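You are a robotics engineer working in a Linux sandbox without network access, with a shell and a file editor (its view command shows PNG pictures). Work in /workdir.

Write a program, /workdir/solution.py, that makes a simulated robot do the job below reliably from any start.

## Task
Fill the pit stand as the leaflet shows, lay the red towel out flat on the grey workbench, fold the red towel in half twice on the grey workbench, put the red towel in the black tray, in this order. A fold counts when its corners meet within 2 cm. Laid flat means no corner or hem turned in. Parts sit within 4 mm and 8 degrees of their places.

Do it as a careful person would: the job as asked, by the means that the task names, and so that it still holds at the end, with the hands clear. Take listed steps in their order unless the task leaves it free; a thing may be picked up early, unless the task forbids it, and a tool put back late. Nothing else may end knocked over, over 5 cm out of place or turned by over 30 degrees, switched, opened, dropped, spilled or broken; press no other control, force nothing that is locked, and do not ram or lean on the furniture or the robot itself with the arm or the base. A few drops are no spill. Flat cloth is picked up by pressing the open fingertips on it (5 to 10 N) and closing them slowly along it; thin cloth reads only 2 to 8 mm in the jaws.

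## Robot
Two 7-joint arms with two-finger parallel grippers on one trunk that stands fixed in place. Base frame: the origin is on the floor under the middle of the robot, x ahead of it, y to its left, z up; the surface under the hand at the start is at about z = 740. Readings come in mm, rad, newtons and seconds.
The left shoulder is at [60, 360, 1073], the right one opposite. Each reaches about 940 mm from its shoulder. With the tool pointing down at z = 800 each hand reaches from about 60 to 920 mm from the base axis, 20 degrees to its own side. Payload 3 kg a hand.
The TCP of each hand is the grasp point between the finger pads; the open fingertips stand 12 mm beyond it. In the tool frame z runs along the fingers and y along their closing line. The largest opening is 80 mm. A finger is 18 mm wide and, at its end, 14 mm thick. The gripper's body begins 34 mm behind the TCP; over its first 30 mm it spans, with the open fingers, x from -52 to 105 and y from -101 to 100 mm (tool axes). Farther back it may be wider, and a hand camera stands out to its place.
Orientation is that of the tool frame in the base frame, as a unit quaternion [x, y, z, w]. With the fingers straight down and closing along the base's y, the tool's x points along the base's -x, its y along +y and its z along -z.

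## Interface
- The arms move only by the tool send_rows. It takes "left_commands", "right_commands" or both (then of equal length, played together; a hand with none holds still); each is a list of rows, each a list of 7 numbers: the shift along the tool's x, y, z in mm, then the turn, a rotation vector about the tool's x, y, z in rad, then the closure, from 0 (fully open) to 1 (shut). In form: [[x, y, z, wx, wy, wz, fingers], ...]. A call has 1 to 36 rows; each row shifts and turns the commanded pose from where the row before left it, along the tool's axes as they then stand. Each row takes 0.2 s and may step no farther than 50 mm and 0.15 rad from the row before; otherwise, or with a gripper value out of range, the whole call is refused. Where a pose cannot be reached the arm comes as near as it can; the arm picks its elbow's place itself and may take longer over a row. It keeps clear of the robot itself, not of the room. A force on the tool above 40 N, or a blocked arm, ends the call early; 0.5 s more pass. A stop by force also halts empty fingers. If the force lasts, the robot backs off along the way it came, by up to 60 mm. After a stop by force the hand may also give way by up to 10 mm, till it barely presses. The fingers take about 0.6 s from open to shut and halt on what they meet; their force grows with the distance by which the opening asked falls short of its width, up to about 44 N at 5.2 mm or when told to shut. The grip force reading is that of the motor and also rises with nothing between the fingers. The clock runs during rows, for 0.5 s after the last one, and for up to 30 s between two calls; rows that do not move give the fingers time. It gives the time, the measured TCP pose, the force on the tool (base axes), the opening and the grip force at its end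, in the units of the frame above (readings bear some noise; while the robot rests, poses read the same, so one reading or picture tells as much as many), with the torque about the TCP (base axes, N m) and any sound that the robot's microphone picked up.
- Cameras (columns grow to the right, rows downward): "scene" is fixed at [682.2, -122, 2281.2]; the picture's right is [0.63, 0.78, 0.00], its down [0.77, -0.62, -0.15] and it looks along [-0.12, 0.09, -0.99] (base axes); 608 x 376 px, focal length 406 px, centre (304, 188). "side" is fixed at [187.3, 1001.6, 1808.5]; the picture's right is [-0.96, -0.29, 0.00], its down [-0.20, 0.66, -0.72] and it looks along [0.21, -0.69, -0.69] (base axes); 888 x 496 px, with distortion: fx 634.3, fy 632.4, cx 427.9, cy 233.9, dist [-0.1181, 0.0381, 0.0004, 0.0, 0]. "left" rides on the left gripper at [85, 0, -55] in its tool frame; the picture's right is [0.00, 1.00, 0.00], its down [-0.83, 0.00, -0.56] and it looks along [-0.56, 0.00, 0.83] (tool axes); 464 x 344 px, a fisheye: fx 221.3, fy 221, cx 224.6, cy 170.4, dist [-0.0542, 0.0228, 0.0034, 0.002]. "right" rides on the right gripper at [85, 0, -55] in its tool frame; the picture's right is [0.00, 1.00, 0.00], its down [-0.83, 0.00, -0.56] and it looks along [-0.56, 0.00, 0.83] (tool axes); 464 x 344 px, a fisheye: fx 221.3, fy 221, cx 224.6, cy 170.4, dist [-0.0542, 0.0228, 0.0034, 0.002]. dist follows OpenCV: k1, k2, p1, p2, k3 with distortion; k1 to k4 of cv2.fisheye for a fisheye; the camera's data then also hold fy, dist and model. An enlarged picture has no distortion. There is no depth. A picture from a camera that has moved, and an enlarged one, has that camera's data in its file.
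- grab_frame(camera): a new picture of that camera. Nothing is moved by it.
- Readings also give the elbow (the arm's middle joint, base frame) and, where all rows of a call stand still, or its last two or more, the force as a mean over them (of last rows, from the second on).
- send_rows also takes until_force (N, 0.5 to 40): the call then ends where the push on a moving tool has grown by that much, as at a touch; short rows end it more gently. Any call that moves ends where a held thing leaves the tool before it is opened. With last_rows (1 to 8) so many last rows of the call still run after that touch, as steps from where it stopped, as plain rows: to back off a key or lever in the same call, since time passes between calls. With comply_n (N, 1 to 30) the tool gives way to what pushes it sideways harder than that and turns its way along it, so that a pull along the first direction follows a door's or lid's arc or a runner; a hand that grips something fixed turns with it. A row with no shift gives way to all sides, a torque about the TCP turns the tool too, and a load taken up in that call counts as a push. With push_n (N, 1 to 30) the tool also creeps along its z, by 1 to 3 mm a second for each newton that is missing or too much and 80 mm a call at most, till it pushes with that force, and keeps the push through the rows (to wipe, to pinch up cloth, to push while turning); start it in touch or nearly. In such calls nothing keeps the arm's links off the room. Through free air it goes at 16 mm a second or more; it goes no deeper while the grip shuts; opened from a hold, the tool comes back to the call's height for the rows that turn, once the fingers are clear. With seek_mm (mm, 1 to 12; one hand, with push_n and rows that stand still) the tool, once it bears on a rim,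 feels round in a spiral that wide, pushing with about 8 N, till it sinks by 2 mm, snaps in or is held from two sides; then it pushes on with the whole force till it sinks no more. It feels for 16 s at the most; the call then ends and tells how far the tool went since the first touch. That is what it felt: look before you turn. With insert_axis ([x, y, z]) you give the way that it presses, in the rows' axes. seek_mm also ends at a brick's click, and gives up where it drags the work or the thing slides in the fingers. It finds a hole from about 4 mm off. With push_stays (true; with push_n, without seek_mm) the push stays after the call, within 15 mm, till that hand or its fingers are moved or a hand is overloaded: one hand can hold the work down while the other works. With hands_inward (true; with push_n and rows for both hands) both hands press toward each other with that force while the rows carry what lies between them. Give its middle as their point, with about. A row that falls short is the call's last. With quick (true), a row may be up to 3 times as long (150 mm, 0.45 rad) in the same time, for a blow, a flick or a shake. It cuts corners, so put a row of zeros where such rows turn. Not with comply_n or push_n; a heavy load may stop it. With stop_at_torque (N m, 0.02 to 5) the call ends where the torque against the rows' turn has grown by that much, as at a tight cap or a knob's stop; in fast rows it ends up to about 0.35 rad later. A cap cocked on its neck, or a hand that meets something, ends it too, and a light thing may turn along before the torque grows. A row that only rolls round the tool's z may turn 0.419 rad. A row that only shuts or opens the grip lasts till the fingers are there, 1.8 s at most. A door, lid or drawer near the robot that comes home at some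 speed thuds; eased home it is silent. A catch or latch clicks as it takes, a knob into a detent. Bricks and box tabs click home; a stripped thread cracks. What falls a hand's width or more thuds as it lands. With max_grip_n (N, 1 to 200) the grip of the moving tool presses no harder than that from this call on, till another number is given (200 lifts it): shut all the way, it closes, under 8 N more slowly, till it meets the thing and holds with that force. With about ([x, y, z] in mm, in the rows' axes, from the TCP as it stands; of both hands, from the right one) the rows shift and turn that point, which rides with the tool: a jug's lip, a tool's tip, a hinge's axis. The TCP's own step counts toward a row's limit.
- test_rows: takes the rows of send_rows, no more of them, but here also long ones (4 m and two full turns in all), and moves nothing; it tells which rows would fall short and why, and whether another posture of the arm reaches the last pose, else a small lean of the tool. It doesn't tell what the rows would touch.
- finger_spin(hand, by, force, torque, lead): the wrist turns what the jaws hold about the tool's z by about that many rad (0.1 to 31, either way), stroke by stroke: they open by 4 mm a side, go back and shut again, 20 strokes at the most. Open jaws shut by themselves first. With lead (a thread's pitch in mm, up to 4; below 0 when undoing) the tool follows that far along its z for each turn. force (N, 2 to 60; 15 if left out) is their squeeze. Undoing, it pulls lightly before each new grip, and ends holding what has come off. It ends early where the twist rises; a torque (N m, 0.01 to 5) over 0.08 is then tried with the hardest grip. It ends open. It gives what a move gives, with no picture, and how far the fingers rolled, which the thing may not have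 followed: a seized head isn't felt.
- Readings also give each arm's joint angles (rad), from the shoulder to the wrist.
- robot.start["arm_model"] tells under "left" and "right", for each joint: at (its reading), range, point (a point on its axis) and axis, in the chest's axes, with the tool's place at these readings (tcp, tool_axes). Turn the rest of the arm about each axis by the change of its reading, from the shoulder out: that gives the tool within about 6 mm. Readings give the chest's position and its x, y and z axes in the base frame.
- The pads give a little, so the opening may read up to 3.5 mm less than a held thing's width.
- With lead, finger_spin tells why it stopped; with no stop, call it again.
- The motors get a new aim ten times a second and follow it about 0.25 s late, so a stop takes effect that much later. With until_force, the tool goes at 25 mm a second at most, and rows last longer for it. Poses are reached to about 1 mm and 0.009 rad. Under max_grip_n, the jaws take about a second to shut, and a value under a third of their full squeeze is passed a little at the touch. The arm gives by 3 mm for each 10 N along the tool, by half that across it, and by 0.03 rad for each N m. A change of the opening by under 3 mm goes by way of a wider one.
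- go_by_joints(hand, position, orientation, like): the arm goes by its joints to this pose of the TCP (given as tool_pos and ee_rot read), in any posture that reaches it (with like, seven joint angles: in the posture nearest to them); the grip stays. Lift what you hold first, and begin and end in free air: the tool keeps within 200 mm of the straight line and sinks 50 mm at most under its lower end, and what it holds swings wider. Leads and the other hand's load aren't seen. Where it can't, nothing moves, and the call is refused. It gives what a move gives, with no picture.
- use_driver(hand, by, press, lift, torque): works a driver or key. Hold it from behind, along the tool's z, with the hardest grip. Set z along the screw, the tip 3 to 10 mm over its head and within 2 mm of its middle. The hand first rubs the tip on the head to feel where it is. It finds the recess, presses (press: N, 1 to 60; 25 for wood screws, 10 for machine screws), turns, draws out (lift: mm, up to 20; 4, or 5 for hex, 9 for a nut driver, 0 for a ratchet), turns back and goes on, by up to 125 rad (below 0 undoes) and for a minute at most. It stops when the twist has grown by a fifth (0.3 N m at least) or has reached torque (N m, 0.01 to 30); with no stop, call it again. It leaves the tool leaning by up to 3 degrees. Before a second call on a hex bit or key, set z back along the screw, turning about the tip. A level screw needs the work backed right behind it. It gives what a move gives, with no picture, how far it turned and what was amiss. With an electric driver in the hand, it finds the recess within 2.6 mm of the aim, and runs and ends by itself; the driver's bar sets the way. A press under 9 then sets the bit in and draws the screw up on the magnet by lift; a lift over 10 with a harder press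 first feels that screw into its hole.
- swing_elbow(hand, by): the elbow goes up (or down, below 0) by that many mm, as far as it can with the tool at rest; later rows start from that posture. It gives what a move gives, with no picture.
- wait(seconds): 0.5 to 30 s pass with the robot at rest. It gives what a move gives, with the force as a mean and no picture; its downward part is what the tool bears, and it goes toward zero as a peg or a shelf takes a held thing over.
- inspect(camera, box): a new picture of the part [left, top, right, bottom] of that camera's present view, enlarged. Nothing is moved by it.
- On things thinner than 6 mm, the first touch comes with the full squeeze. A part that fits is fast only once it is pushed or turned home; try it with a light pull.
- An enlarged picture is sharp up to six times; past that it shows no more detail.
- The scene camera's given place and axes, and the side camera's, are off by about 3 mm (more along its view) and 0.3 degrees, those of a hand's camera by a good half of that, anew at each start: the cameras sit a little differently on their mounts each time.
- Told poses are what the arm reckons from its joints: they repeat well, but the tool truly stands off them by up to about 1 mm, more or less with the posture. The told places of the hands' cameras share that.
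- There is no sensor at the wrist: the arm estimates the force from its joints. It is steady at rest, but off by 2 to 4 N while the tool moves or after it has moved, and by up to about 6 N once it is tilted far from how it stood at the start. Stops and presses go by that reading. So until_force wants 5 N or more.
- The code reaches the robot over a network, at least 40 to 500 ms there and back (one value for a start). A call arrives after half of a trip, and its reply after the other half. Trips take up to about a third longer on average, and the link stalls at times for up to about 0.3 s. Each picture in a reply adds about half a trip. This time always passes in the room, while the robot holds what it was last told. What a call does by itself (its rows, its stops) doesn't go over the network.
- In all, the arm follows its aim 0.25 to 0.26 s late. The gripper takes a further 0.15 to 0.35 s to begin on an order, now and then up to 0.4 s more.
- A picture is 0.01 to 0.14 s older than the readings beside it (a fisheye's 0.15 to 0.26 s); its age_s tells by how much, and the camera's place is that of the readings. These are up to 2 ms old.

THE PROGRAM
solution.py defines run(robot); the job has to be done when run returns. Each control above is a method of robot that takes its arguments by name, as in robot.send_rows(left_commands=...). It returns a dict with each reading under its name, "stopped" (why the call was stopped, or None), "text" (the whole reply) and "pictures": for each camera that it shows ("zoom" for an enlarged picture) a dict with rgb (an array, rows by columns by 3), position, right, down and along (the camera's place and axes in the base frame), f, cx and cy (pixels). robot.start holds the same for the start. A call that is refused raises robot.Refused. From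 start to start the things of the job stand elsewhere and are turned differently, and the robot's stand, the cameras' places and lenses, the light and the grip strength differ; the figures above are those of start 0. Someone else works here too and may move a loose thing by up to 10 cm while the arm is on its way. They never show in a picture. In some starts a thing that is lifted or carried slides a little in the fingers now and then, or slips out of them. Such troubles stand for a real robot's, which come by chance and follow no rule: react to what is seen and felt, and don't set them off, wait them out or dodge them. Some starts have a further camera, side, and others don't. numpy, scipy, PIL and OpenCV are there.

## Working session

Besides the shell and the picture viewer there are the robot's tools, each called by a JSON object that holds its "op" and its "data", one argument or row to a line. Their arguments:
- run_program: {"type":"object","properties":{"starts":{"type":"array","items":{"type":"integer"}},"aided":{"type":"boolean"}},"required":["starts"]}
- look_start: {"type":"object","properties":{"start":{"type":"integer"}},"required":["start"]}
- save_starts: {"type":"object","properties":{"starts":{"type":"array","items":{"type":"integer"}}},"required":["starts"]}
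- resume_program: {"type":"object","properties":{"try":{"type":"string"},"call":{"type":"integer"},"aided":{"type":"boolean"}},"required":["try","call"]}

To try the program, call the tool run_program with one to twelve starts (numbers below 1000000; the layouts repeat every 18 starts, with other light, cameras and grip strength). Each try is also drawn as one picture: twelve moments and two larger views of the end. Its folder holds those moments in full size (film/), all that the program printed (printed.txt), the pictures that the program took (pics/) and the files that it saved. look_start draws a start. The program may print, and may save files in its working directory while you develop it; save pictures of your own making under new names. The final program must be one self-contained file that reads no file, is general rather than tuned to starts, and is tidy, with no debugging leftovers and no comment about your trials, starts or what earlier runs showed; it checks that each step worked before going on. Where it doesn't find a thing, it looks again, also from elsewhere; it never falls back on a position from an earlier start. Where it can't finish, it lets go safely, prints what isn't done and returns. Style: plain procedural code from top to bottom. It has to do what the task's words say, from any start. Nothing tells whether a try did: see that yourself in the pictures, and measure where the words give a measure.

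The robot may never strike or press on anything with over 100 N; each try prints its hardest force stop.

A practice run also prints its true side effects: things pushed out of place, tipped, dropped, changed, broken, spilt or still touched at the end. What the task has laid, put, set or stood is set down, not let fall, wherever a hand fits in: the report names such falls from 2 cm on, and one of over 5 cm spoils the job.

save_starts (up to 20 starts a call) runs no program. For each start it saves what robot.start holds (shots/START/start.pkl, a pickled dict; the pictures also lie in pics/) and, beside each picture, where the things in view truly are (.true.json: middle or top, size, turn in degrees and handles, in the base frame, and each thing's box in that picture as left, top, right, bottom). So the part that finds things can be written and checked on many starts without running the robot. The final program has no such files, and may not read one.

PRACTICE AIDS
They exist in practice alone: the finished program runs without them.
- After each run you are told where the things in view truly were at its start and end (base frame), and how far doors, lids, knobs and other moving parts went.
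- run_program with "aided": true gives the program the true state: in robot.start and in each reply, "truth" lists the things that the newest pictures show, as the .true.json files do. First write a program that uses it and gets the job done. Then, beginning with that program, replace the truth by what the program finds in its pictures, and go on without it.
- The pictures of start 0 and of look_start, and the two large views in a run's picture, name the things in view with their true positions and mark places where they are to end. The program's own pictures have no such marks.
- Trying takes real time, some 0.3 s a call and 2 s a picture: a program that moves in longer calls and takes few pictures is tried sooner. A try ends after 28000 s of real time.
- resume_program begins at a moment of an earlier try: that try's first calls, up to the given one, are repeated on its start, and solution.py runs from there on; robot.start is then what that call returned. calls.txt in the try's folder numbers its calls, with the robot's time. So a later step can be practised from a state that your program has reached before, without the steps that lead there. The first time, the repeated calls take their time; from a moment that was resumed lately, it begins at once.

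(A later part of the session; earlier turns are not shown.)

```bash
cd /workdir; cat src/a_core.py src/b_cam.py
```

```text
"""Fill the pit stand, lay the red towel flat, fold it twice and put it in the tray.

Lengths are in mm. A pose is a 4 x 4 matrix in the base frame. Angles are in degrees,
except for joint angles and rotation vectors.
"""
import contextlib
import itertools

import cv2
import numpy as np
from scipy import ndimage
from scipy.optimize import least_squares
from scipy.spatial.transform import Rotation

HANDS = ('left', 'right')
OTHER = {'left': 'right', 'right': 'left'}
SIDE = {'left': 1.0, 'right': -1.0}
BENCH_Z = 740.0
HOVER_Z = BENCH_Z + 210.0
UP = np.array([0.0, 0.0, 1.0])
FULL_OPENING = 80.0

# What the program has learned so far in this run.
S = {}


class Trouble(Exception):
    """A step did not work."""


# ---------------------------------------------------------------- poses

def unit(v):
    v = np.asarray(v, float)
    return v / (np.linalg.norm(v, axis=-1, keepdims=True) + 1e-12)


def length(v):
    return np.linalg.norm(v, axis=-1)


def heading(v):
    return float(np.degrees(np.arctan2(v[1], v[0])))


def way(angle):
    """The level unit vector with this heading."""
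    return np.array([np.cos(np.radians(angle)), np.sin(np.radians(angle)), 0.0])


def wrap(angle, period=360.0):
    return (angle + period / 2) % period - period / 2


def at_height(p, z):
    return np.array([p[0], p[1], z], float)


def shift(x, y=None, z=None):
    pose = np.eye(4)
    pose[:3, 3] = x if y is None else (x, y, z)
    return pose


def turn(axis, angle):
    pose = np.eye(4)
    pose[:3, :3] = Rotation.from_rotvec(unit(axis) * np.radians(angle)).as_matrix()
    return pose


def nudge(six):
    """The pose given by a shift and a rotation vector."""
    pose = shift(six[:3])
    pose[:3, :3] = Rotation.from_rotvec(six[3:]).as_matrix()
    return pose


def frame(origin, y_axis, z_axis):
    z = unit(z_axis)
    x = unit(np.cross(y_axis, z))
    pose = shift(origin)
    pose[:3, :3] = np.column_stack([x, np.cross(z, x), z])
    return pose


def inverse(pose):
    return np.linalg.inv(pose)


def place_of(pose):
    return pose[..., :3, 3].copy()


def carry(pose, points):
    return np.asarray(points, float) @ pose[:3, :3].T + pose[:3, 3]


def raised(pose, by):
    return shift(0, 0, by) @ pose


def raised_to(pose, z):
    return raised(pose, z - pose[2, 3])


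def angle_between(a, b):
    return float(np.degrees(Rotation.from_matrix(a[:3, :3].T @ b[:3, :3]).magnitude()))


def pointing_down(place, camera_heading, lean=0.0):
    """A tool pose with its camera on the given side; a positive lean lowers the camera."""
    return frame(place, way(camera_heading - 90), -UP) @ turn([0, 1, 0], -lean)


def blend(a, b, parts):
    """Poses on the straight way from a to b."""
    parts = np.asarray(parts, float)[:, None]
    spin = Rotation.from_matrix(a[:3, :3].T @ b[:3, :3]).as_rotvec()
    poses = np.tile(np.eye(4), (len(parts), 1, 1))
    poses[:, :3, :3] = a[:3, :3] @ Rotation.from_rotvec(parts * spin).as_matrix()
    poses[:, :3, 3] = a[:3, 3] + parts * (b[:3, 3] - a[:3, 3])
    return poses


def block(pose, size, corner=0.0):
    """A piece of an obstacle: a box that stands on the pose's origin, with rounded upright edges."""
    return pose @ shift(0, 0, size[2] / 2), np.asarray(size, float) / 2, corner


def box_corners(centre, size):
    return np.asarray(centre, float) + np.array(list(itertools.product((-.5, .5), repeat=3))) * size


# ---------------------------------------------------------------- the arms' kinematics

# Balls that cover the right arm when it stands straight up: link, place from the shoulder, radius.
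ARM_BALLS = np.array([
    (0, 0, 0, -270, 85), (1, 0, 0, -170, 64), (1, 0, -25, -90, 62), (1, 0, -70, 0, 62),
    (2, 0, 70, 0, 62), (2, 0, 0, 0, 62), (2, 0, 35, 80, 62), (2, 0, 0, 160, 62),
    (3, 0, 0, 230, 60), (3, 82, 60, 316, 55), (4, 82, 0, 316, 55), (4, 82, -60, 316, 55),
    (4, 30, -25, 375, 56), (5, 0, 0, 455, 60), (5, 0, 40, 520, 50), (5, 0, 75, 575, 40),
    (5, 0, 88, 635, 42), (5, 0, 82, 700, 52), (5, 0, 35, 700, 52), (6, 0, -5, 700, 52),
    (6, -45, 0, 700, 52), (6, -88, 0, 660, 50), (6, -88, 0, 715, 50), (7, -88, 0, 770, 48)], float)
# Balls that cover the hand and its camera, and one finger at zero opening: place from the TCP, radius.
HAND_BALLS = np.array(
    [(-58, 0, -122, 32), (-28, 0, -60, 24), (86, 0, -58, 22), (55, 0, -78, 15)]
    + [(0, y, -55, 23) for y in (-82, -55, -28, 0, 28, 55, 82)]
    + [(0, y, -78, 28) for y in (-75, -38, 0, 38, 75)], float)
FINGER_BALLS = np.array([(0, 15, -28, 12), (0, 11, -12, 11), (0, 6, 4, 9)], float)
FIRST_HAND_BALL = len(ARM_BALLS)
FIRST_FINGER_BALL = FIRST_HAND_BALL + len(HAND_BALLS)
LOAD_BALLS = 3
RADII = np.concatenate([ARM_BALLS[:, 4], HAND_BALLS[:, 3], FINGER_BALLS[:, 3], FINGER_BALLS[:, 3],
                        [15.0] * LOAD_BALLS])
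JOINT_MARGIN = 0.1
STRETCHED_ELBOW = 0.62
FOLDED_ELBOW = 2.88
HAND_TO_HAND_GAP = 6.0


def link_motions(points, axes, angles):
    """How each link is moved when the joints turn by the angles (postures x 7)."""
    motions = [np.tile(np.eye(4), (len(angles), 1, 1))]
    for point, axis, angle in zip(points, axes, angles.T):
        skew = np.cross(np.eye(3), axis)
        step = motions[0].copy()
        step[:, :3, :3] += (np.sin(angle)[:, None, None] * skew
                            + (1 - np.cos(angle))[:, None, None] * (skew @ skew))
        step[:, :3, 3] = point - step[:, :3, :3] @ point
        motions.append(motions[-1] @ step)
    return np.stack(motions, 1)


def read_arm(start, hand):
    """The arm's joints and tool as they stand with all joint angles at zero."""
    told = start['arm_model'][hand]
    chest = np.array(start['chest position'])
    points, axes = chest + told['point'], unit(told['axis'])
    tool = shift(chest + told['tcp'])
    tool[:3, :3] = Rotation.from_matrix(np.array(told['tool_axes']).T).as_matrix()
    back = link_motions(points, axes, -np.array([told['at']]))[0]
    limits = np.array(told['range']) + [JOINT_MARGIN, -JOINT_MARGIN]
    limits[3, 0] = STRETCHED_ELBOW
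    return {'points': np.array([carry(m, p) for m, p in zip(back, points)]),
            'axes': np.array([m[:3, :3] @ a for m, a in zip(back, axes)]),
            'tool': back[7] @ tool, 'low': limits[:, 0], 'high': limits[:, 1]}


def shoulder(hand):
    return S['arms'][hand]['points'][0]


def tool_poses(hand, joints):
    arm = S['arms'][hand]
    return link_motions(arm['points'], arm['axes'], joints)[:, 7] @ arm['tool']


def solve_joints(hand, joints, goals, rounds, keep_first=False):
    """Moves each posture to its goal by the least joint motion, as the controller does."""
    arm = S['arms'][hand]
    for done in range(rounds + 1):
        motions = link_motions(arm['points'], arm['axes'], joints)
        tool = motions[:, 7] @ arm['tool']
        spin = Rotation.from_matrix(goals[:, :3, :3] @ tool[:, :3, :3].transpose(0, 2, 1)).as_rotvec()
        miss = np.hstack([(goals[:, :3, 3] - tool[:, :3, 3]) / 300, spin])
        if done == rounds:
            return joints, length(miss) < 0.006
        axes = np.einsum('njab,jb->nja', motions[:, :7, :3, :3], arm['axes'])
        points = np.einsum('njab,jb->nja', motions[:, :7, :3, :3], arm['points']) + motions[:, :7, :3, 3]
        effect = np.concatenate([np.cross(axes, tool[:, None, :3, 3] - points) / 300, axes], 2)
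        if keep_first:
            effect[:, 0] = 0
        gram = effect.transpose(0, 2, 1) @ effect + 1e-4 * np.eye(6)
        step = (effect @ np.linalg.solve(gram, miss[..., None]))[..., 0]
        joints = joints + step / np.maximum(1, np.abs(step).max(1, keepdims=True) / 0.5)


def ball_places(hand, joints, opening):
    """Where the balls of the arm, the hand and what it holds are (postures x balls x 3)."""
    arm = S['arms'][hand]
    finger = FINGER_BALLS[:, :3] + [0, opening / 2, 0]
    on_tool = np.vstack([HAND_BALLS[:, :3], finger, finger * [1, -1, 1], S['load'][hand]])
    at_zero = np.vstack([arm['points'][0] + ARM_BALLS[:, 1:4] * [1, -SIDE[hand], 1], carry(arm['tool'], on_tool)])
    links = np.concatenate([ARM_BALLS[:, 0].astype(int), [7] * len(on_tool)])
    motions = link_motions(arm['points'], arm['axes'], joints)[:, links]
    return np.einsum('nkab,kb->nka', motions[..., :3, :3], at_zero) + motions[..., :3, 3]


def set_load(hand, ends=((0, 0, -50), (0, 0, -50))):
    """Tells the planner from where to where, in the tool frame, the held thing reaches."""
    S['load'][hand] = np.linspace(ends[0], ends[1], LOAD_BALLS)


def distance_to(obstacle, points):
    """How far the points are from the named obstacle; below 0 inside it."""
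    distances = []
    for pose, half, corner in S['obstacles'][obstacle]:
        beyond = np.abs((points - pose[:3, 3]) @ pose[:3, :3]) - half + (corner, corner, 0)
        aside = length(np.maximum(beyond[..., :2], 0)) + np.minimum(beyond[..., :2].max(-1), 0) - corner
        beyond = np.stack([aside, beyond[..., 2]], -1)
        distances.append(length(np.maximum(beyond, 0)) + np.minimum(beyond.max(-1), 0))
    return np.min(distances, 0)


def ball_gap(a, radii_a, b, radii_b):
    squares = (a * a).sum(-1)[..., :, None] + (b * b).sum(-1)[..., None, :] - 2 * a @ np.swapaxes(b, -1, -2)
    return (np.sqrt(np.maximum(squares, 0)) - radii_a[:, None] - radii_b).min((-1, -2))


def room_gap(balls, ignore=()):
    """The least gap from the arm to the bench, the known obstacles and its own base."""
    spare = (RADII + np.where(np.arange(len(RADII)) < FIRST_HAND_BALL, 10, 0))[:balls.shape[1]]
    gap = (balls[:, 4:FIRST_FINGER_BALL, 2] - spare[4:FIRST_FINGER_BALL]).min(1) - BENCH_Z
    for name in S['obstacles']:
        if name not in ignore:
            gap = np.minimum(gap, (distance_to(name, balls[:, 7:]) - spare[7:]).min(1))
    return np.minimum(gap, ball_gap(balls[:, :7], RADII[:7], balls[:, 16:], spare[16:]) - 20)


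def arms_gap(balls, other_balls):
    """The least gap between the two arms, fingers and loads apart."""
    n = FIRST_FINGER_BALL
    spare = RADII[:n] + np.where(np.arange(n) < FIRST_HAND_BALL, 5, 0)
    return ball_gap(balls[..., :n, :], spare, other_balls[..., :n, :], spare) - HAND_TO_HAND_GAP


def balls_now(hand):
    return ball_places(hand, joints_of(hand)[None], width_of(hand))


def gap_cost(gap):
    return 30.0 / (np.clip(gap, 0, 40) + 4.0)


def ways_to_do(hand, options, opening, ignore=(), other_arm=None):
    """The postures in which the arm gets through an option's poses, the best first.

    An option is a dict with 'poses' (equally many in each) and 'cost'. The other arm is given by its balls.
    After troubles, chance has a say, so that a way that has failed is not tried again and again.
    """
    arm = S['arms'][hand]
    swings = np.array([0, .4, -.4, .8, -.8, 1.2, -1.2, 1.6, -1.6])
    paths = np.array([np.concatenate([o['poses'][:1]] + [blend(a, b, (1 / 3, 2 / 3, 1)) for a, b
                                                          in zip(o['poses'], o['poses'][1:])]) for o in options])
    which = np.repeat(np.arange(len(options)), len(swings))
    swing = np.tile(swings, len(options))
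    first = paths[which, 0]
    wrist = first[:, :3, 3] - 207 * first[:, :3, 2] - shoulder(hand)
    bearing = np.arctan2(wrist[:, 1], wrist[:, 0])
    joints = np.tile([0, 0.3, 0, 2.1, 0, 0.9, 0], (len(which), 1))
    joints[:, 0] = -SIDE[hand] * (bearing + swing)
    joints[:, 2] = SIDE[hand] * swing
    roll = tool_poses(hand, joints)[:, :3, :3].transpose(0, 2, 1) @ first[:, :3, :3]
    joints[:, 6] = -SIDE[hand] * np.arctan2(roll[:, 1, 0] - roll[:, 0, 1], roll[:, 0, 0] + roll[:, 1, 1])
    joints, _ = solve_joints(hand, joints, first, 12, keep_first=True)
    middle = (arm['low'] + arm['high']) / 2
    joints = middle + wrap(joints - middle, 2 * np.pi)
    track, least = joints[:, None][:, :0], np.full(len(which), np.inf)
    for k in range(paths.shape[1]):
        joints, good = solve_joints(hand, joints, paths[which, k], 3)
        balls = ball_places(hand, joints, opening)
        least = np.minimum(least, room_gap(balls[:, :-LOAD_BALLS], ignore))
        if other_arm is not None:
            least = np.minimum(least, arms_gap(balls, other_arm))
        good &= (least > 0) & (joints > arm['low']).all(1) & (joints < arm['high']).all(1)
        track = np.concatenate([track, joints[:, None]], 1)
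        joints, track, least, which, swing = (a[good] for a in (joints, track, least, which, swing))
        if not len(which):
            return []
    slack = np.minimum(track - arm['low'], arm['high'] - track).min((1, 2))
    cost = (np.array([options[i]['cost'] for i in which]) + gap_cost(least) + np.abs(swing)
            + 0.2 / (np.minimum(slack, 0.5) + 0.06) + 0.15 * np.abs(track[:, 0] - joints_of(hand)).max(1)
            + 1.5 * S['troubles'] * S['chance'].random(len(options))[which])
    return [dict(options[which[i]], cost=cost[i], joints=track[i]) for i in np.argsort(cost)]


def best_pair(options, opening, ignore=()):
    """The best way for both arms to get through their poses together, or None."""
    ways = {h: ways_to_do(h, options[h], opening, ignore)[:60] for h in HANDS}
    if not all(ways.values()):
        return None
    balls = {h: np.array([ball_places(h, w['joints'], opening) for w in ways[h]], np.float32) for h in HANDS}
    right_costs = np.array([w['cost'] for w in ways['right']])
    best = None
    for left, left_balls in zip(ways['left'], balls['left']):
        if best and left['cost'] + right_costs[0] + gap_cost(np.inf) >= best['cost']:
            break
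        gap = arms_gap(balls['right'], left_balls).min(1)
        cost = np.where(gap > 0, left['cost'] + right_costs + gap_cost(gap), np.inf)
        if cost.min() < (best['cost'] if best else np.inf):
            best = {'cost': cost.min(), 'left': left, 'right': ways['right'][cost.argmin()]}
    return best


# ---------------------------------------------------------------- moving

def pose_of(hand):
    pose = shift(S['now'][hand + '_tool_pos'])
    pose[:3, :3] = Rotation.from_quat(S['now'][hand + '_ee_rot']).as_matrix()
    return pose


def joints_of(hand):
    return np.array(S['now'][hand + '_joint angles'])


def width_of(hand):
    return S['now'][hand + '_width']


def force_on(hand):
    return np.array(S['now'][hand + '_ft_force'])


def call(control, **arguments):
    """Uses one of the robot's controls and keeps its readings."""
    try:
        reply = getattr(S['robot'], control)(**arguments)
    except S['robot'].Refused as refusal:
        raise Trouble(f'{control} was refused: {refusal}')
    S['now'].update(reply)
    return reply


def move(steps, pace=40.0, may_stop=False, **manner):
    """Takes one hand or both through their steps; tells why it was stopped, or None.

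    A step is a pose to go to in a straight line, or an opening to take for one row.
    The pace is in mm a row.
    """
    rows = {h: [] for h in steps}
    last = {h: pose_of(h) for h in steps}
    for goals in zip(*steps.values()):
        count = 1
        for hand, goal in zip(steps, goals):
            if np.ndim(goal):
                count = max(count, int(np.ceil(max(length(place_of(goal - last[hand])) / pace,
                                                   angle_between(last[hand], goal) / 8.0))))
        for hand, goal in zip(steps, goals):
            if not np.ndim(goal):
                S['opening'][hand], goal = float(np.clip(goal, 0, FULL_OPENING)), last[hand]
            for pose in blend(last[hand], goal, np.arange(1, count + 1) / count):
                change = inverse(last[hand]) @ pose
                rows[hand].append([*change[:3, 3].tolist(), *Rotation.from_matrix(change[:3, :3]).as_rotvec().tolist(),
                                   1 - S['opening'][hand] / FULL_OPENING])
                last[hand] = pose
    for begin in range(0, max(map(len, rows.values())), 36):
        stopped = call('send_rows', **{h + '_commands': r[begin:begin + 36] for h, r in rows.items()},
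                       **manner)['stopped']
        if stopped and not may_stop:
            raise Trouble(stopped)
        if stopped:
            return stopped
    return None


def joint_way_gap(hand, *stations):
    """The least gap on the way through the postures; where the hand sags, the way counts as blocked."""
    joints = np.concatenate([np.linspace(a, b, 25) for a, b in zip(stations, stations[1:])])
    balls = ball_places(hand, joints[2:-2], width_of(hand))
    lowest = (balls[:, FIRST_HAND_BALL:, 2] - RADII[FIRST_HAND_BALL:]).min(1)
    sag = lowest.min() - min(lowest[0] - 20, lowest[-1] - 20, BENCH_Z + 100)
    return min(room_gap(balls).min(), arms_gap(balls, balls_now(OTHER[hand])).min(), sag)


def go_by_joints(hand, goal):
    """Turns the joints straight to the posture; a way that is long, bulges or is refused is taken in halves."""
    postures = np.linspace(joints_of(hand), goal, 3)
    poses, stride = tool_poses(hand, postures), np.abs(goal - postures[0]).max()
    if stride < 3 and length(place_of(poses[1] - (poses[0] + poses[2]) / 2)) < 120:
        try:
            stopped = call('go_by_joints', hand=hand, position=poses[2, :3, 3].tolist(), like=goal.tolist(),
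                           orientation=Rotation.from_matrix(poses[2, :3, :3]).as_quat().tolist())['stopped']
        except Trouble:
            if stride < 0.8:
                raise
        else:
            if stopped:
                raise Trouble(stopped)
            return
    go_by_joints(hand, postures[1])
    if np.abs(joints_of(hand) - postures[1]).max() > stride / 3:
        raise Trouble(f'the {hand} arm does not take the posture asked of it')
    go_by_joints(hand, goal)


def go_through(hand, postures):
    for before, joints in zip([joints_of(hand), *postures], postures):
        if np.abs(joints - before).max() > 0.01:
            go_by_joints(hand, joints)


def sidestep(hand, joints):
    """The posture itself or, if it is close to the other arm, one with the tool drawn away from that arm."""
    def gap(postures):
        return arms_gap(ball_places(hand, postures, width_of(hand)), balls_now(OTHER[hand]))

    arm, pose = S['arms'][hand], tool_poses(hand, joints[None])[0]
    if gap(joints[None]) > 70:
        return joints
    goals = np.array([shift(140 * way(angle) + up * UP) @ pose for angle in range(0, 360, 30) for up in (0, 70)])
    postures, good = solve_joints(hand, np.tile(joints, (len(goals), 1)), goals, 6)
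    postures = postures[good & (postures > arm['low']).all(1) & (postures < arm['high']).all(1)]
    return max(postures, key=lambda p: min(joint_way_gap(hand, joints, p), 15) + gap(p[None]) / 12, default=joints)


def detours(hand, first, last):
    """Ways between two postures: direct, with the tool kept high, with the arm drawn back and, after troubles, by chance."""
    arm, direct = S['arms'][hand], np.linspace(first, last, 5)
    poses = tool_poses(hand, direct)
    ways = [direct[:0]]
    for height in poses[[0, -1], 2, 3].max() + (0, 70):
        goals = np.array([raised_to(pose, max(pose[2, 3], height)) for pose in poses[1:-1]])
        ways.append(solve_joints(hand, direct[1:-1], goals, 6)[0])
    ways += [direct[2:3] + [SIDE[hand] * aside, -back, 0, -back * straighten, 0, 0, 0]
             for back in (0, .2, .4, .7) for aside in (0, -.3, .3, -.6) for straighten in (0, .7, -.7)]
    ways += [direct[1::2] + S['chance'].normal((0, -.3, 0, -.2, 0, 0, 0), 0.3, (2, 7)) for _ in range(40 * S['troubles'])]
    return [[first, *np.clip(between, arm['low'], arm['high']), last] for between in ways]


def travel(hand, goal):
    """Brings the arm into a posture by a clear way."""
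    stations = [joints_of(hand), goal]
    if joint_way_gap(hand, *stations) < 12:
        first, last = (sidestep(hand, joints) for joints in stations)
        detour = max(detours(hand, first, last), key=lambda postures: min(joint_way_gap(hand, *postures), 15))
        if joint_way_gap(hand, *detour) < min(joint_way_gap(hand, first, first) - 2, 0):
            raise Trouble(f'the {hand} arm has no clear way')
        stations[1:1] = detour
    go_through(hand, stations)


def rise(hand, z=HOVER_Z):
    """Lifts the hand straight up, as near to the height as the arm can go without touching anything."""
    arm, pose, joints = S['arms'][hand], pose_of(hand), joints_of(hand)[None]
    top, before = pose[2, 3], -np.inf
    for height in np.linspace(top, z, 9):
        joints, good = solve_joints(hand, joints, raised_to(pose, height)[None], 3)
        balls = ball_places(hand, joints, width_of(hand))
        gaps = np.append(room_gap(balls[:, :FIRST_HAND_BALL]), arms_gap(balls, balls_now(OTHER[hand])))
        if (not good[0] or (joints < arm['low'] - 0.04).any() or (joints > arm['high'] + 0.04).any()
                or joints[0, 3] > max(FOLDED_ELBOW, joints_of(hand)[3] + 0.01) or (gaps < np.minimum(before - 1, 0)).any()):
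            break
        top, before = height, gaps
    if top > pose[2, 3] + 5:
        move({hand: [raised_to(pose, top)]})


def go_to_one_of(hand, options, opening=None, ignore=()):
    """Brings the hand to the first pose of the best option and returns that option."""
    ways = ways_to_do(hand, options, width_of(hand) if opening is None else opening, ignore, balls_now(OTHER[hand]))
    if not ways:
        raise Trouble(f'the {hand} hand cannot reach {place_of(options[0]["poses"][-1]).round()}')
    travel(hand, ways[0]['joints'][0])
    return ways[0]


def parking(hand, off_the_bench=False):
    right_side = (70, 345, -90) if off_the_bench else (330, 20, -40)
    offset = (130, 330, -60) if hand == 'left' else right_side
    return {'poses': [pointing_down(shoulder(hand) + offset, heading(offset) + 180)], 'cost': 0}


def park(hand, off_the_bench=False):
    """Takes the arm out of the way of the other arm, or out of the view of the whole bench."""
    option = parking(hand, off_the_bench)
    if length(place_of(pose_of(hand) - option['poses'][0])) > 20:
        rise(hand)
        go_to_one_of(hand, [option])


def prepare(robot):
    S.clear()
    S.update(robot=robot, now=dict(robot.start), obstacles={}, load={}, parked={},
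             troubles=0, chance=np.random.default_rng(0),
             arms={h: read_arm(robot.start, h) for h in HANDS},
             opening={h: min(robot.start[h + '_width'], FULL_OPENING) for h in HANDS})
    for hand in HANDS:
        set_load(hand)
        joints = ways_to_do(hand, [parking(hand)], FULL_OPENING)[0]['joints']
        S['parked'][hand] = ball_places(hand, joints, FULL_OPENING)


# ---------------------------------------------------------------- cameras

def camera_pose(picture):
    return frame(picture['position'], picture['down'], picture['along'])


def read_cameras():
    pictures = S['robot'].start['pictures']
    S['cameras'] = {name: dict(p, pose=camera_pose(p)) for name, p in pictures.items()}
    S['fixed'] = [name for name in ('scene', 'side') if name in pictures]
    S['mount'] = {h: inverse(pose_of(h)) @ S['cameras'][h]['pose'] for h in HANDS}
    S['drift'] = {name: np.zeros(3) for name in pictures}


def project(view, points):
    local = (np.asarray(points, float) - view['pose'][:3, 3]) @ view['pose'][:3, :3]
    if view.get('model') == 'fisheye':
        off_axis = length(local[..., :2]) + 1e-9
        angle = np.arctan2(off_axis, local[..., 2])
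        scale = angle * np.polyval([*view['dist'][::-1], 1], angle ** 2) / off_axis
    else:
        scale = 1 / np.maximum(local[..., 2], 1.0)
        if view.get('model') == 'radial':
            scale = scale * np.polyval([*view['dist'][1::-1], 1], (length(local[..., :2]) * scale) ** 2)
    return local[..., :2] * scale[..., None] * (view['f'], view.get('fy', view['f'])) + (view['cx'], view['cy']) - 0.5


def rays(view, pixels):
    flat = (np.asarray(pixels, float) + 0.5 - (view['cx'], view['cy'])) / view['f']
    return unit(flat @ view['pose'][:3, :2].T + view['pose'][:3, 2])


def on_level(view, pixels, z):
    """Where the pixels of an enlarged picture lie on the level plane at height z."""
    ray, eye = rays(view, pixels), place_of(view['pose'])
    return eye + ray * (z - eye[2]) / np.minimum(ray[..., 2:], -1e-3)


def present_view(camera):
    told = pose_of(camera) @ S['mount'][camera] if camera in HANDS else S['cameras'][camera]['pose']
    return dict(S['cameras'][camera], pose=told @ shift(S['drift'][camera]))


def box_about(camera, points):
    """The box of the camera's present view that holds the points."""
    whole = present_view(camera)
    pixels, size = project(whole, points), np.array(whole['rgb'].shape[1::-1])
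    low = np.clip(pixels.min(0), 0, size - 24)
    return low, np.clip(pixels.max(0), low + 24, size)


def enlarge(camera, low, high):
    view = call('inspect', camera=camera, box=[int(v) for v in (*low, *high)])['pictures']['zoom']
    return dict(view, camera=camera, pose=camera_pose(view) @ shift(S['drift'][camera]))


def look(camera, points):
    """An enlarged picture that shows the points."""
    return enlarge(camera, *box_about(camera, points))


def chart(camera, low, high, zoom=3.0):
    """Enlarged pictures, joined into a view straight down, 1 mm a pixel on the bench."""
    eye = place_of(present_view(camera)['pose'])
    view = {'camera': camera, 'pose': frame(eye, [-1, 0, 0], -UP), 'f': eye[2] - BENCH_Z,
            'cx': high[1] - eye[1], 'cy': high[0] - eye[0]}
    view['rgb'] = np.zeros((high[0] - low[0], high[1] - low[1], 3), np.uint8)
    bench = on_level(view, all_pixels(view['rgb']), BENCH_Z)
    first, last = box_about(camera, bench[::20, ::20].reshape(-1, 3))
    tile = np.array(S['cameras'][camera]['rgb'].shape[1::-1]) / zoom
    counts = np.ceil((last - first) / tile / 0.93).astype(int)
    for corner in itertools.product(*map(np.linspace, first, np.maximum(last - tile, 0), counts)):
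        part = enlarge(camera, corner, np.minimum(corner + tile, tile * zoom))
        source = project(part, bench)
        shown = in_picture(part, source) & (carry(inverse(part['pose']), bench)[..., 2] > 50)
        view['rgb'][shown] = sample(part['rgb'], source)[shown]
    return view


def all_pixels(image):
    return np.dstack(np.meshgrid(*map(np.arange, image.shape[1::-1])))


def in_picture(view, pixels, border=2):
    return ((pixels >= border) & (pixels <= np.array(view['rgb'].shape[1::-1]) - 1 - border)).all(-1)


def sample(image, pixels):
    """The image's values at pixels of any shape, between the pixel centres too."""
    grid = np.asarray(pixels, np.float32).reshape(len(pixels), -1, 2)
    values = cv2.remap(image, grid, None, cv2.INTER_LINEAR, borderMode=cv2.BORDER_REPLICATE)
    return values.reshape(np.shape(pixels)[:-1] + image.shape[2:])
```

```bash
cd /workdir; cat src/d_scene.py
```

```text
# ---------------------------------------------------------------- what is where

# The parts in the order of the leaflet's steps, each with its hole as the leaflet shows it from above.
LEAFLET = [('red', 'tube', -77.7, 26.6), ('yellow', 'tube', -35.8, 26.6), ('green', 'tube', 6.1, 26.6),
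           ('black', 'battery', 46, 26.6), ('black', 'battery', 83.9, 26.6),
           ('purple', 'driver', -85.8, -27.1), ('orange', 'driver', -42.9, -27.1), ('teal', 'driver', 0, -27.1),
           ('pink', 'driver', 42.9, -27.1), ('silver', 'driver', 85.8, -27.1)]
HOLE_DEPTH = 17.0
BENCH_SIZE = np.array([820.0, 1230.0])
TRAY_SIZE = np.array([220.0, 210.0])
WHOLE_BENCH = (220, -720), (1120, 740)
LARGE_THINGS = {'stand': 'blue', 'board': 'wood', 'tray': 'black', 'leaflet': 'blue'}
# The boxes that the arms keep clear of. Those of the bench are the walls beside and behind it.
BULK = {'tube': [(np.eye(4), (25, 25, 53), 12.5), (np.eye(4), (15, 15, 67), 7.5), (np.eye(4), (5, 5, 78), 2.5)],
        'battery': [(np.eye(4), (18, 33, 58))], 'driver': [(np.eye(4), (19, 19, 92), 9.5)],
        'stand': [(np.eye(4), (210, 104, STAND_HEIGHT))], 'board': [(shift(0, 0, -40), (240, 180, 1))],
        'tray': [(np.eye(4), (220, 210, 1)), (shift(108, 0, 0), (4, 210, 30)), (shift(-108, 0, 0), (4, 210, 30)),
                 (shift(0, 103, 0), (220, 4, 30)), (shift(0, -103, 0), (220, 4, 30))],
        'leaflet': [(turn([1, 0, 0], LEAFLET_SLOPE - 90) @ shift(0, 45, 0), (445, 110, 320)),
                    (shift(0, 110, 0), (440, 200, 20))],
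        'bench': [(shift(0, -720, -700), (3000, 220, 3000)), (shift(515, 0, -700), (220, 3000, 3000))]}
ON_BACK, ON_SIDE, ON_HEAD = turn([1, 0, 0], 90), turn([0, 1, 0], 90), turn([1, 0, 0], 180)
RESTS = {'tube': [(np.eye(4), [0]), (raised(ON_BACK, 12.5), range(0, 360, 10))],
         'battery': [(np.eye(4), range(0, 180, 10)), (raised(ON_BACK, 16.5), range(0, 360, 10)),
                     (raised(ON_SIDE, 9), range(0, 360, 10))],
         'driver': [(raised(ON_BACK, 8.25), range(0, 360, 6)), (raised(ON_HEAD, 91.5), range(0, 60, 20))],
         'stand': [(np.eye(4), range(0, 360, 4))], 'board': [(np.eye(4), range(0, 180, 4))],
         'tray': [(np.eye(4), range(0, 180, 4))], 'leaflet': [(np.eye(4), range(-150, -28, 4))],
         'bench': [(np.eye(4), np.arange(-6, 6, 0.25))]}
SURE_SCORE = {'tube': 0.57, 'battery': 0.62, 'driver': 0.64}
ON_THE_LEVEL = np.array([10, 10, 0, 0, 0, .3])


def list_parts():
    S['poses'], S['held'], S['seen by'], S['first charts'] = {}, {}, {}, {}
    S['parts'] = [{'name': f'{colour} {kind} for hole {number}', 'colour': colour, 'kind': kind, 'seated': False,
                   'let go': False, 'not at': [], 'hole': shift(x, y, STAND_HEIGHT)}
                  for number, (colour, kind, x, y) in enumerate(LEAFLET, 1)]


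def seat_of(part, stand=None):
    """The pose of the part when it sits in its hole."""
    return raised((S['poses']['stand'] if stand is None else stand) @ part['hole'], -HOLE_DEPTH)


def stand_shape():
    return SHAPES['stand'] + [('mark', carry(p['hole'], RIMS[p['kind']])) for p in S['parts'] if not p['seated']]


def centre_of(part):
    return carry(S['poses'][part['name']], middle_of(SHAPES[part['kind']]))


def solid_of(kind, pose):
    return carry(pose, np.vstack([corners for _, corners in SHAPES[kind]]))


def apart(kind, a, b):
    """How far any point of the thing moves from one pose to the other."""
    return length(solid_of(kind, a) - solid_of(kind, b)).max()


def note(name, kind, pose):
    """Keeps where a thing is, also as an obstacle."""
    S['poses'][name] = pose
    S['obstacles'][name] = [block(pose @ foot, *form) for foot, *form in BULK[kind]]
    for part in S['parts']:
        if kind == 'stand' and part['seated']:
            note(part['name'], part['kind'], seat_of(part))


def note_heap(name, view, pixels, height):
    """Keeps a heap of cloth as an obstacle, made of the largest circles that fit into its patch of a chart."""
    mask = np.zeros(view['rgb'].shape[:2], np.uint8)
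    mask[tuple(pixels.T[::-1])] = 1
    depth = ndimage.distance_transform_edt(ndimage.binary_fill_holes(ndimage.binary_closing(mask, iterations=8)))
    S['obstacles'][name] = []
    while depth.max() > 8 and len(S['obstacles'][name]) < 12:
        _, radius, _, pixel = cv2.minMaxLoc(depth)
        size = 2 * radius, 2 * radius, min(height, radius + 12)
        S['obstacles'][name].append(block(shift(on_level(view, pixel, BENCH_Z)), size, radius))
        cv2.circle(depth, pixel, int(radius * 0.9), 0, -1)


def forget(name):
    S['poses'].pop(name, None)
    S['obstacles'].pop(name, None)


def level_distance(name, places):
    """How far the places are from the ground that a thing stands on."""
    heights = {pose[2, 3] for pose, _, _ in S['obstacles'][name]}
    return np.min([distance_to(name, places * (1, 1, 0) + z * UP) for z in heights], 0)


def bench_margin(places):
    """How far inside the bench's edge the places are."""
    return (BENCH_SIZE / 2 - np.abs(carry(inverse(S['poses']['bench']), places)[..., :2])).min(-1)


def free_room(places, ignore=()):
    """How far the places on the bench are from its edge and from all that is on it."""
    return np.min([bench_margin(places)] + [level_distance(n, places) for n in S['obstacles'] if n not in ignore], 0)


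def floor_at(place):
    """The height of what a loose part rests on at this place."""
    for name, height in (('stand', STAND_HEIGHT), ('board', BOARD_HEIGHT), ('tray', 4.0)):
        if name in S['obstacles'] and level_distance(name, place) < 5:
            return BENCH_Z + height
    return BENCH_Z


def middle_place(view):
    return on_level(view, np.array(view['rgb'].shape[1::-1]) / 2, BENCH_Z + 20)


def blank(view, points, layer='maps'):
    """Rules out what lies within the points' outline in a view."""
    if carry(inverse(view['pose']), points)[:, 2].min() > 20:
        hull = cv2.convexHull(np.round(project(view, points)).astype(np.int32))
        cv2.fillConvexPoly(view[layer], hull, (0, 0, 0, 0))


def likely_places(view, blur, height, count, background=1.0):
    """The places where a patch, some four times the blur across, stands out most by the colour sought."""
    own = view['maps'][..., 0].copy()
    relief = cv2.GaussianBlur(own, (0, 0), blur) - background * cv2.GaussianBlur(own, (0, 0), 2.5 * blur)
    peaks = np.argwhere((relief == ndimage.maximum_filter(relief, 6 * blur)) & (relief > 0.04))
    peaks = peaks[np.argsort(-relief[tuple(peaks.T)])[:count]]
    return list(on_level(view, peaks[:, ::-1], BENCH_Z + height))


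def find_bench(view):
    maps = features(view, 'pale', middle_place(view), 3.0)
    score, pose = search(maps, SHAPES['bench'], RESTS['bench'], middle_place(view), 160)
    return pose if score > 0.15 else None


def find_large(view, kind):
    """The pose of the stand, the board, the tray or the leaflet in the view, or None."""
    shape = stand_shape() if kind == 'stand' else SHAPES[kind]
    maps = features(view, LARGE_THINGS[kind], middle_place(view), 3.0)
    if kind == 'leaflet' and 'stand' in S['poses']:
        blank(maps, solid_of('stand', S['poses']['stand']))
    found = [search(maps, shape, RESTS[kind], place, 200 if kind == 'leaflet' else 90)
             for place in likely_places(maps, 12, middle_of(shape)[2], 2, 0.5)]
    score, pose = max(found, key=lambda entry: entry[0], default=(0, None))
    return refine(view, shape, pose, ON_THE_LEVEL, 4.0)[0] if score > 0.48 else None


def standing_out(view):
    """How surely each pixel of a view's maps differs from its wider surroundings."""
    image = cv2.resize(view['rgb'], view['maps'].shape[1::-1], interpolation=cv2.INTER_AREA)
    ground = cv2.medianBlur(image, 51).astype(np.float32)
    contrast = np.abs(cv2.GaussianBlur(image, (0, 0), 0.8) - ground).max(2) / (ground.mean(2) + 10)
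    return cv2.morphologyEx(np.clip(contrast / 0.06 - 1.6, 0, 1), cv2.MORPH_CLOSE, np.ones((5, 5)))


def changed_since(earlier, view):
    """Which pixels of a chart's maps are near something that an earlier chart showed otherwise."""
    places = on_level(view, all_pixels(view['maps']), BENCH_Z)
    then = cv2.GaussianBlur(sample(earlier['rgb'], project(earlier, places)), (0, 0), 2.0)
    now = cv2.GaussianBlur(cv2.resize(view['rgb'], then.shape[1::-1], interpolation=cv2.INTER_AREA), (0, 0), 2.0)
    return ndimage.maximum_filter(cv2.absdiff(then, now).max(2) > 0.08 * now.mean(2) + 4, 15)


def find_part(view, part, near=None, reach=25.0, lenience=0.0):
    """The pose of a loose part near a place, or anywhere on a chart; None if it is not seen."""
    shape, maps = SHAPES[part['kind']], features(view, part['colour'], middle_place(view), 1.1)
    if part['colour'] == 'silver':
        # Silver is as grey as the bench, so it is told by its contrast and by what has changed.
        maps['maps'][..., 0] = maps['maps'][..., 1] * standing_out(maps)
        if view['camera'] in S['first charts']:
            maps['maps'] *= changed_since(S['first charts'][view['camera']], maps)[..., None]
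            lenience = 0.2
    before_leaflet = -6 if part['kind'] == 'driver' else 45
    blank(maps, solid_of('leaflet', S['poses']['leaflet'] @ shift(on_leaflet((0, before_leaflet))[0])))
    for other in S['parts']:
        if other is not part and part['colour'] in (other['colour'], 'silver') and other['name'] in S['poses']:
            blank(maps, solid_of(other['kind'], S['poses'][other['name']]))
    places = [(near, reach)]
    if near is None:
        maps['maps'] *= (bench_margin(on_level(maps, all_pixels(maps['maps']), BENCH_Z + 30)) > -20)[..., None]
        for pose in part['not at']:
            blank(maps, solid_of(part['kind'], pose))
        places = [(place, reach) for place in likely_places(maps, 7, 25, 8)]
        if part['colour'] == 'silver' and 'board' in S['poses']:
            places.append((place_of(S['poses']['board']), 130))
    found = [search(maps, shape, RESTS[part['kind']], *place, floor_at) for place in places]
    found = [(score, pose) for score, pose in found if bench_margin(carry(pose, middle_of(shape))) > -5]
    score, pose = max(found, key=lambda entry: entry[0], default=(0, None))
    S['score'] = score
    if score < SURE_SCORE[part['kind']] - lenience:
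        return None
    return refine(view, shape, pose, ON_THE_LEVEL)[0]


def charts(zoom=3.0, area=WHOLE_BENCH):
    """Charts of the bench, one after the other: from the fixed cameras, then from the hands held over it."""
    for camera in S['fixed']:
        yield chart(camera, *area, zoom)
    for hand, aside in (('left', -180), ('left', 40), ('right', 150)):
        try:
            park(OTHER[hand])
            rise(hand)
            lookout = pointing_down(shoulder(hand) + (440, aside, 70), 0, -30)
            go_to_one_of(hand, [{'poses': [lookout @ turn(UP, spin)], 'cost': abs(spin) / 30} for spin in (-60, -30, 30, 60)])
        except Trouble:
            continue
        yield chart(hand, *area, 2.0)


def survey():
    """Finds all that is not known: the large things and the loose parts."""
    for hand in HANDS:
        calibrate(hand)
        park(hand, off_the_bench=True)
        calibrate(hand)
    for view in charts():
        for kind in ['bench', *LARGE_THINGS]:
            if kind not in S['poses']:
                pose = find_bench(view) if kind == 'bench' else find_large(view, kind)
                if pose is not None:
                    note(kind, kind, pose)
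                    S['seen by'][kind] = view['camera']
        heaps = patches(coloured(balanced(view), 'orange') > 0.3)
        if 'shirt' not in S['obstacles'] and heaps and len(heaps[0]) > 6000:
            note_heap('shirt', view, heaps[0], 70)
            S['seen by']['shirt'] = view['camera']
        heaps = patches(coloured(balanced(view), 'red') > 0.3)
        if 'towel' not in S['obstacles'] and heaps and len(heaps[0]) > 6000:
            note_heap('towel', view, heaps[0], 60)
            S['seen by']['towel'] = view['camera']
        if 'bench' not in S['poses'] or 'leaflet' not in S['poses']:
            continue
        for part in S['parts']:
            pose = None if part['name'] in S['poses'] else find_part(view, part)
            if pose is not None:
                note(part['name'], part['kind'], pose)
                S['seen by'][part['name']] = view['camera']
                if part['colour'] == 'silver' and view['camera'] in S['fixed']:
                    without_it = dict(view, rgb=view['rgb'].copy())
                    blank(without_it, solid_of(part['kind'], pose), 'rgb')
                    S['first charts'].setdefault(view['camera'], without_it)
        if all(name in S['poses'] for name in [*LARGE_THINGS, *(p['name'] for p in S['parts'])]):
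            return


def require(*names):
    """Looks for the things unless their places are known."""
    if not all(name in S['poses'] for name in names):
        survey()
    for name in names:
        if name not in S['poses']:
            raise Trouble(f'the {name} is not seen')
    return True


def calibrate(hand):
    """Finds how far the hand's camera sits off its told place, by where it sees the open fingers' pads."""
    if S['drift'][hand].any() or width_of(hand) < FULL_OPENING - 1:
        return
    tool = pose_of(hand)
    view = look(hand, carry(tool, box_corners((0, 0, 4), (24, 118, 30))))
    starts = [shift(deeper * unit(place_of(tool - view['pose']))) @ tool for deeper in range(-12, 13, 3)]
    fits = [refine(view, SHAPES['pads'], start, np.array([8, 8, 8, 0, 0, 0]), 1.5)
            for start in best_matches(view, SHAPES['pads'], 'black', starts, 0.6)]
    pose, share = max(fits, key=lambda fit: fit[1])
    log('calibrate', hand, share, place_of(pose - tool) @ view['pose'][:3, :3])
    if share > 0.6:
        S['drift'][hand] = place_of(tool - pose) @ view['pose'][:3, :3]


def correct_drift(camera, drift):
    """Shifts a fixed camera, and all that it has found, by what it was seen to be off."""
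    if camera in HANDS or length(drift) > 25:
        return
    S['drift'][camera] = S['drift'][camera] + drift @ S['cameras'][camera]['pose'][:3, :3]
    if camera in S['first charts']:
        S['first charts'][camera]['pose'] = shift(drift) @ S['first charts'][camera]['pose']
    for name in S['obstacles']:
        if S['seen by'].get(name) == camera:
            S['obstacles'][name] = [(shift(drift) @ pose, *form) for pose, *form in S['obstacles'][name]]
            if name in S['poses']:
                S['poses'][name] = shift(drift) @ S['poses'][name]
```

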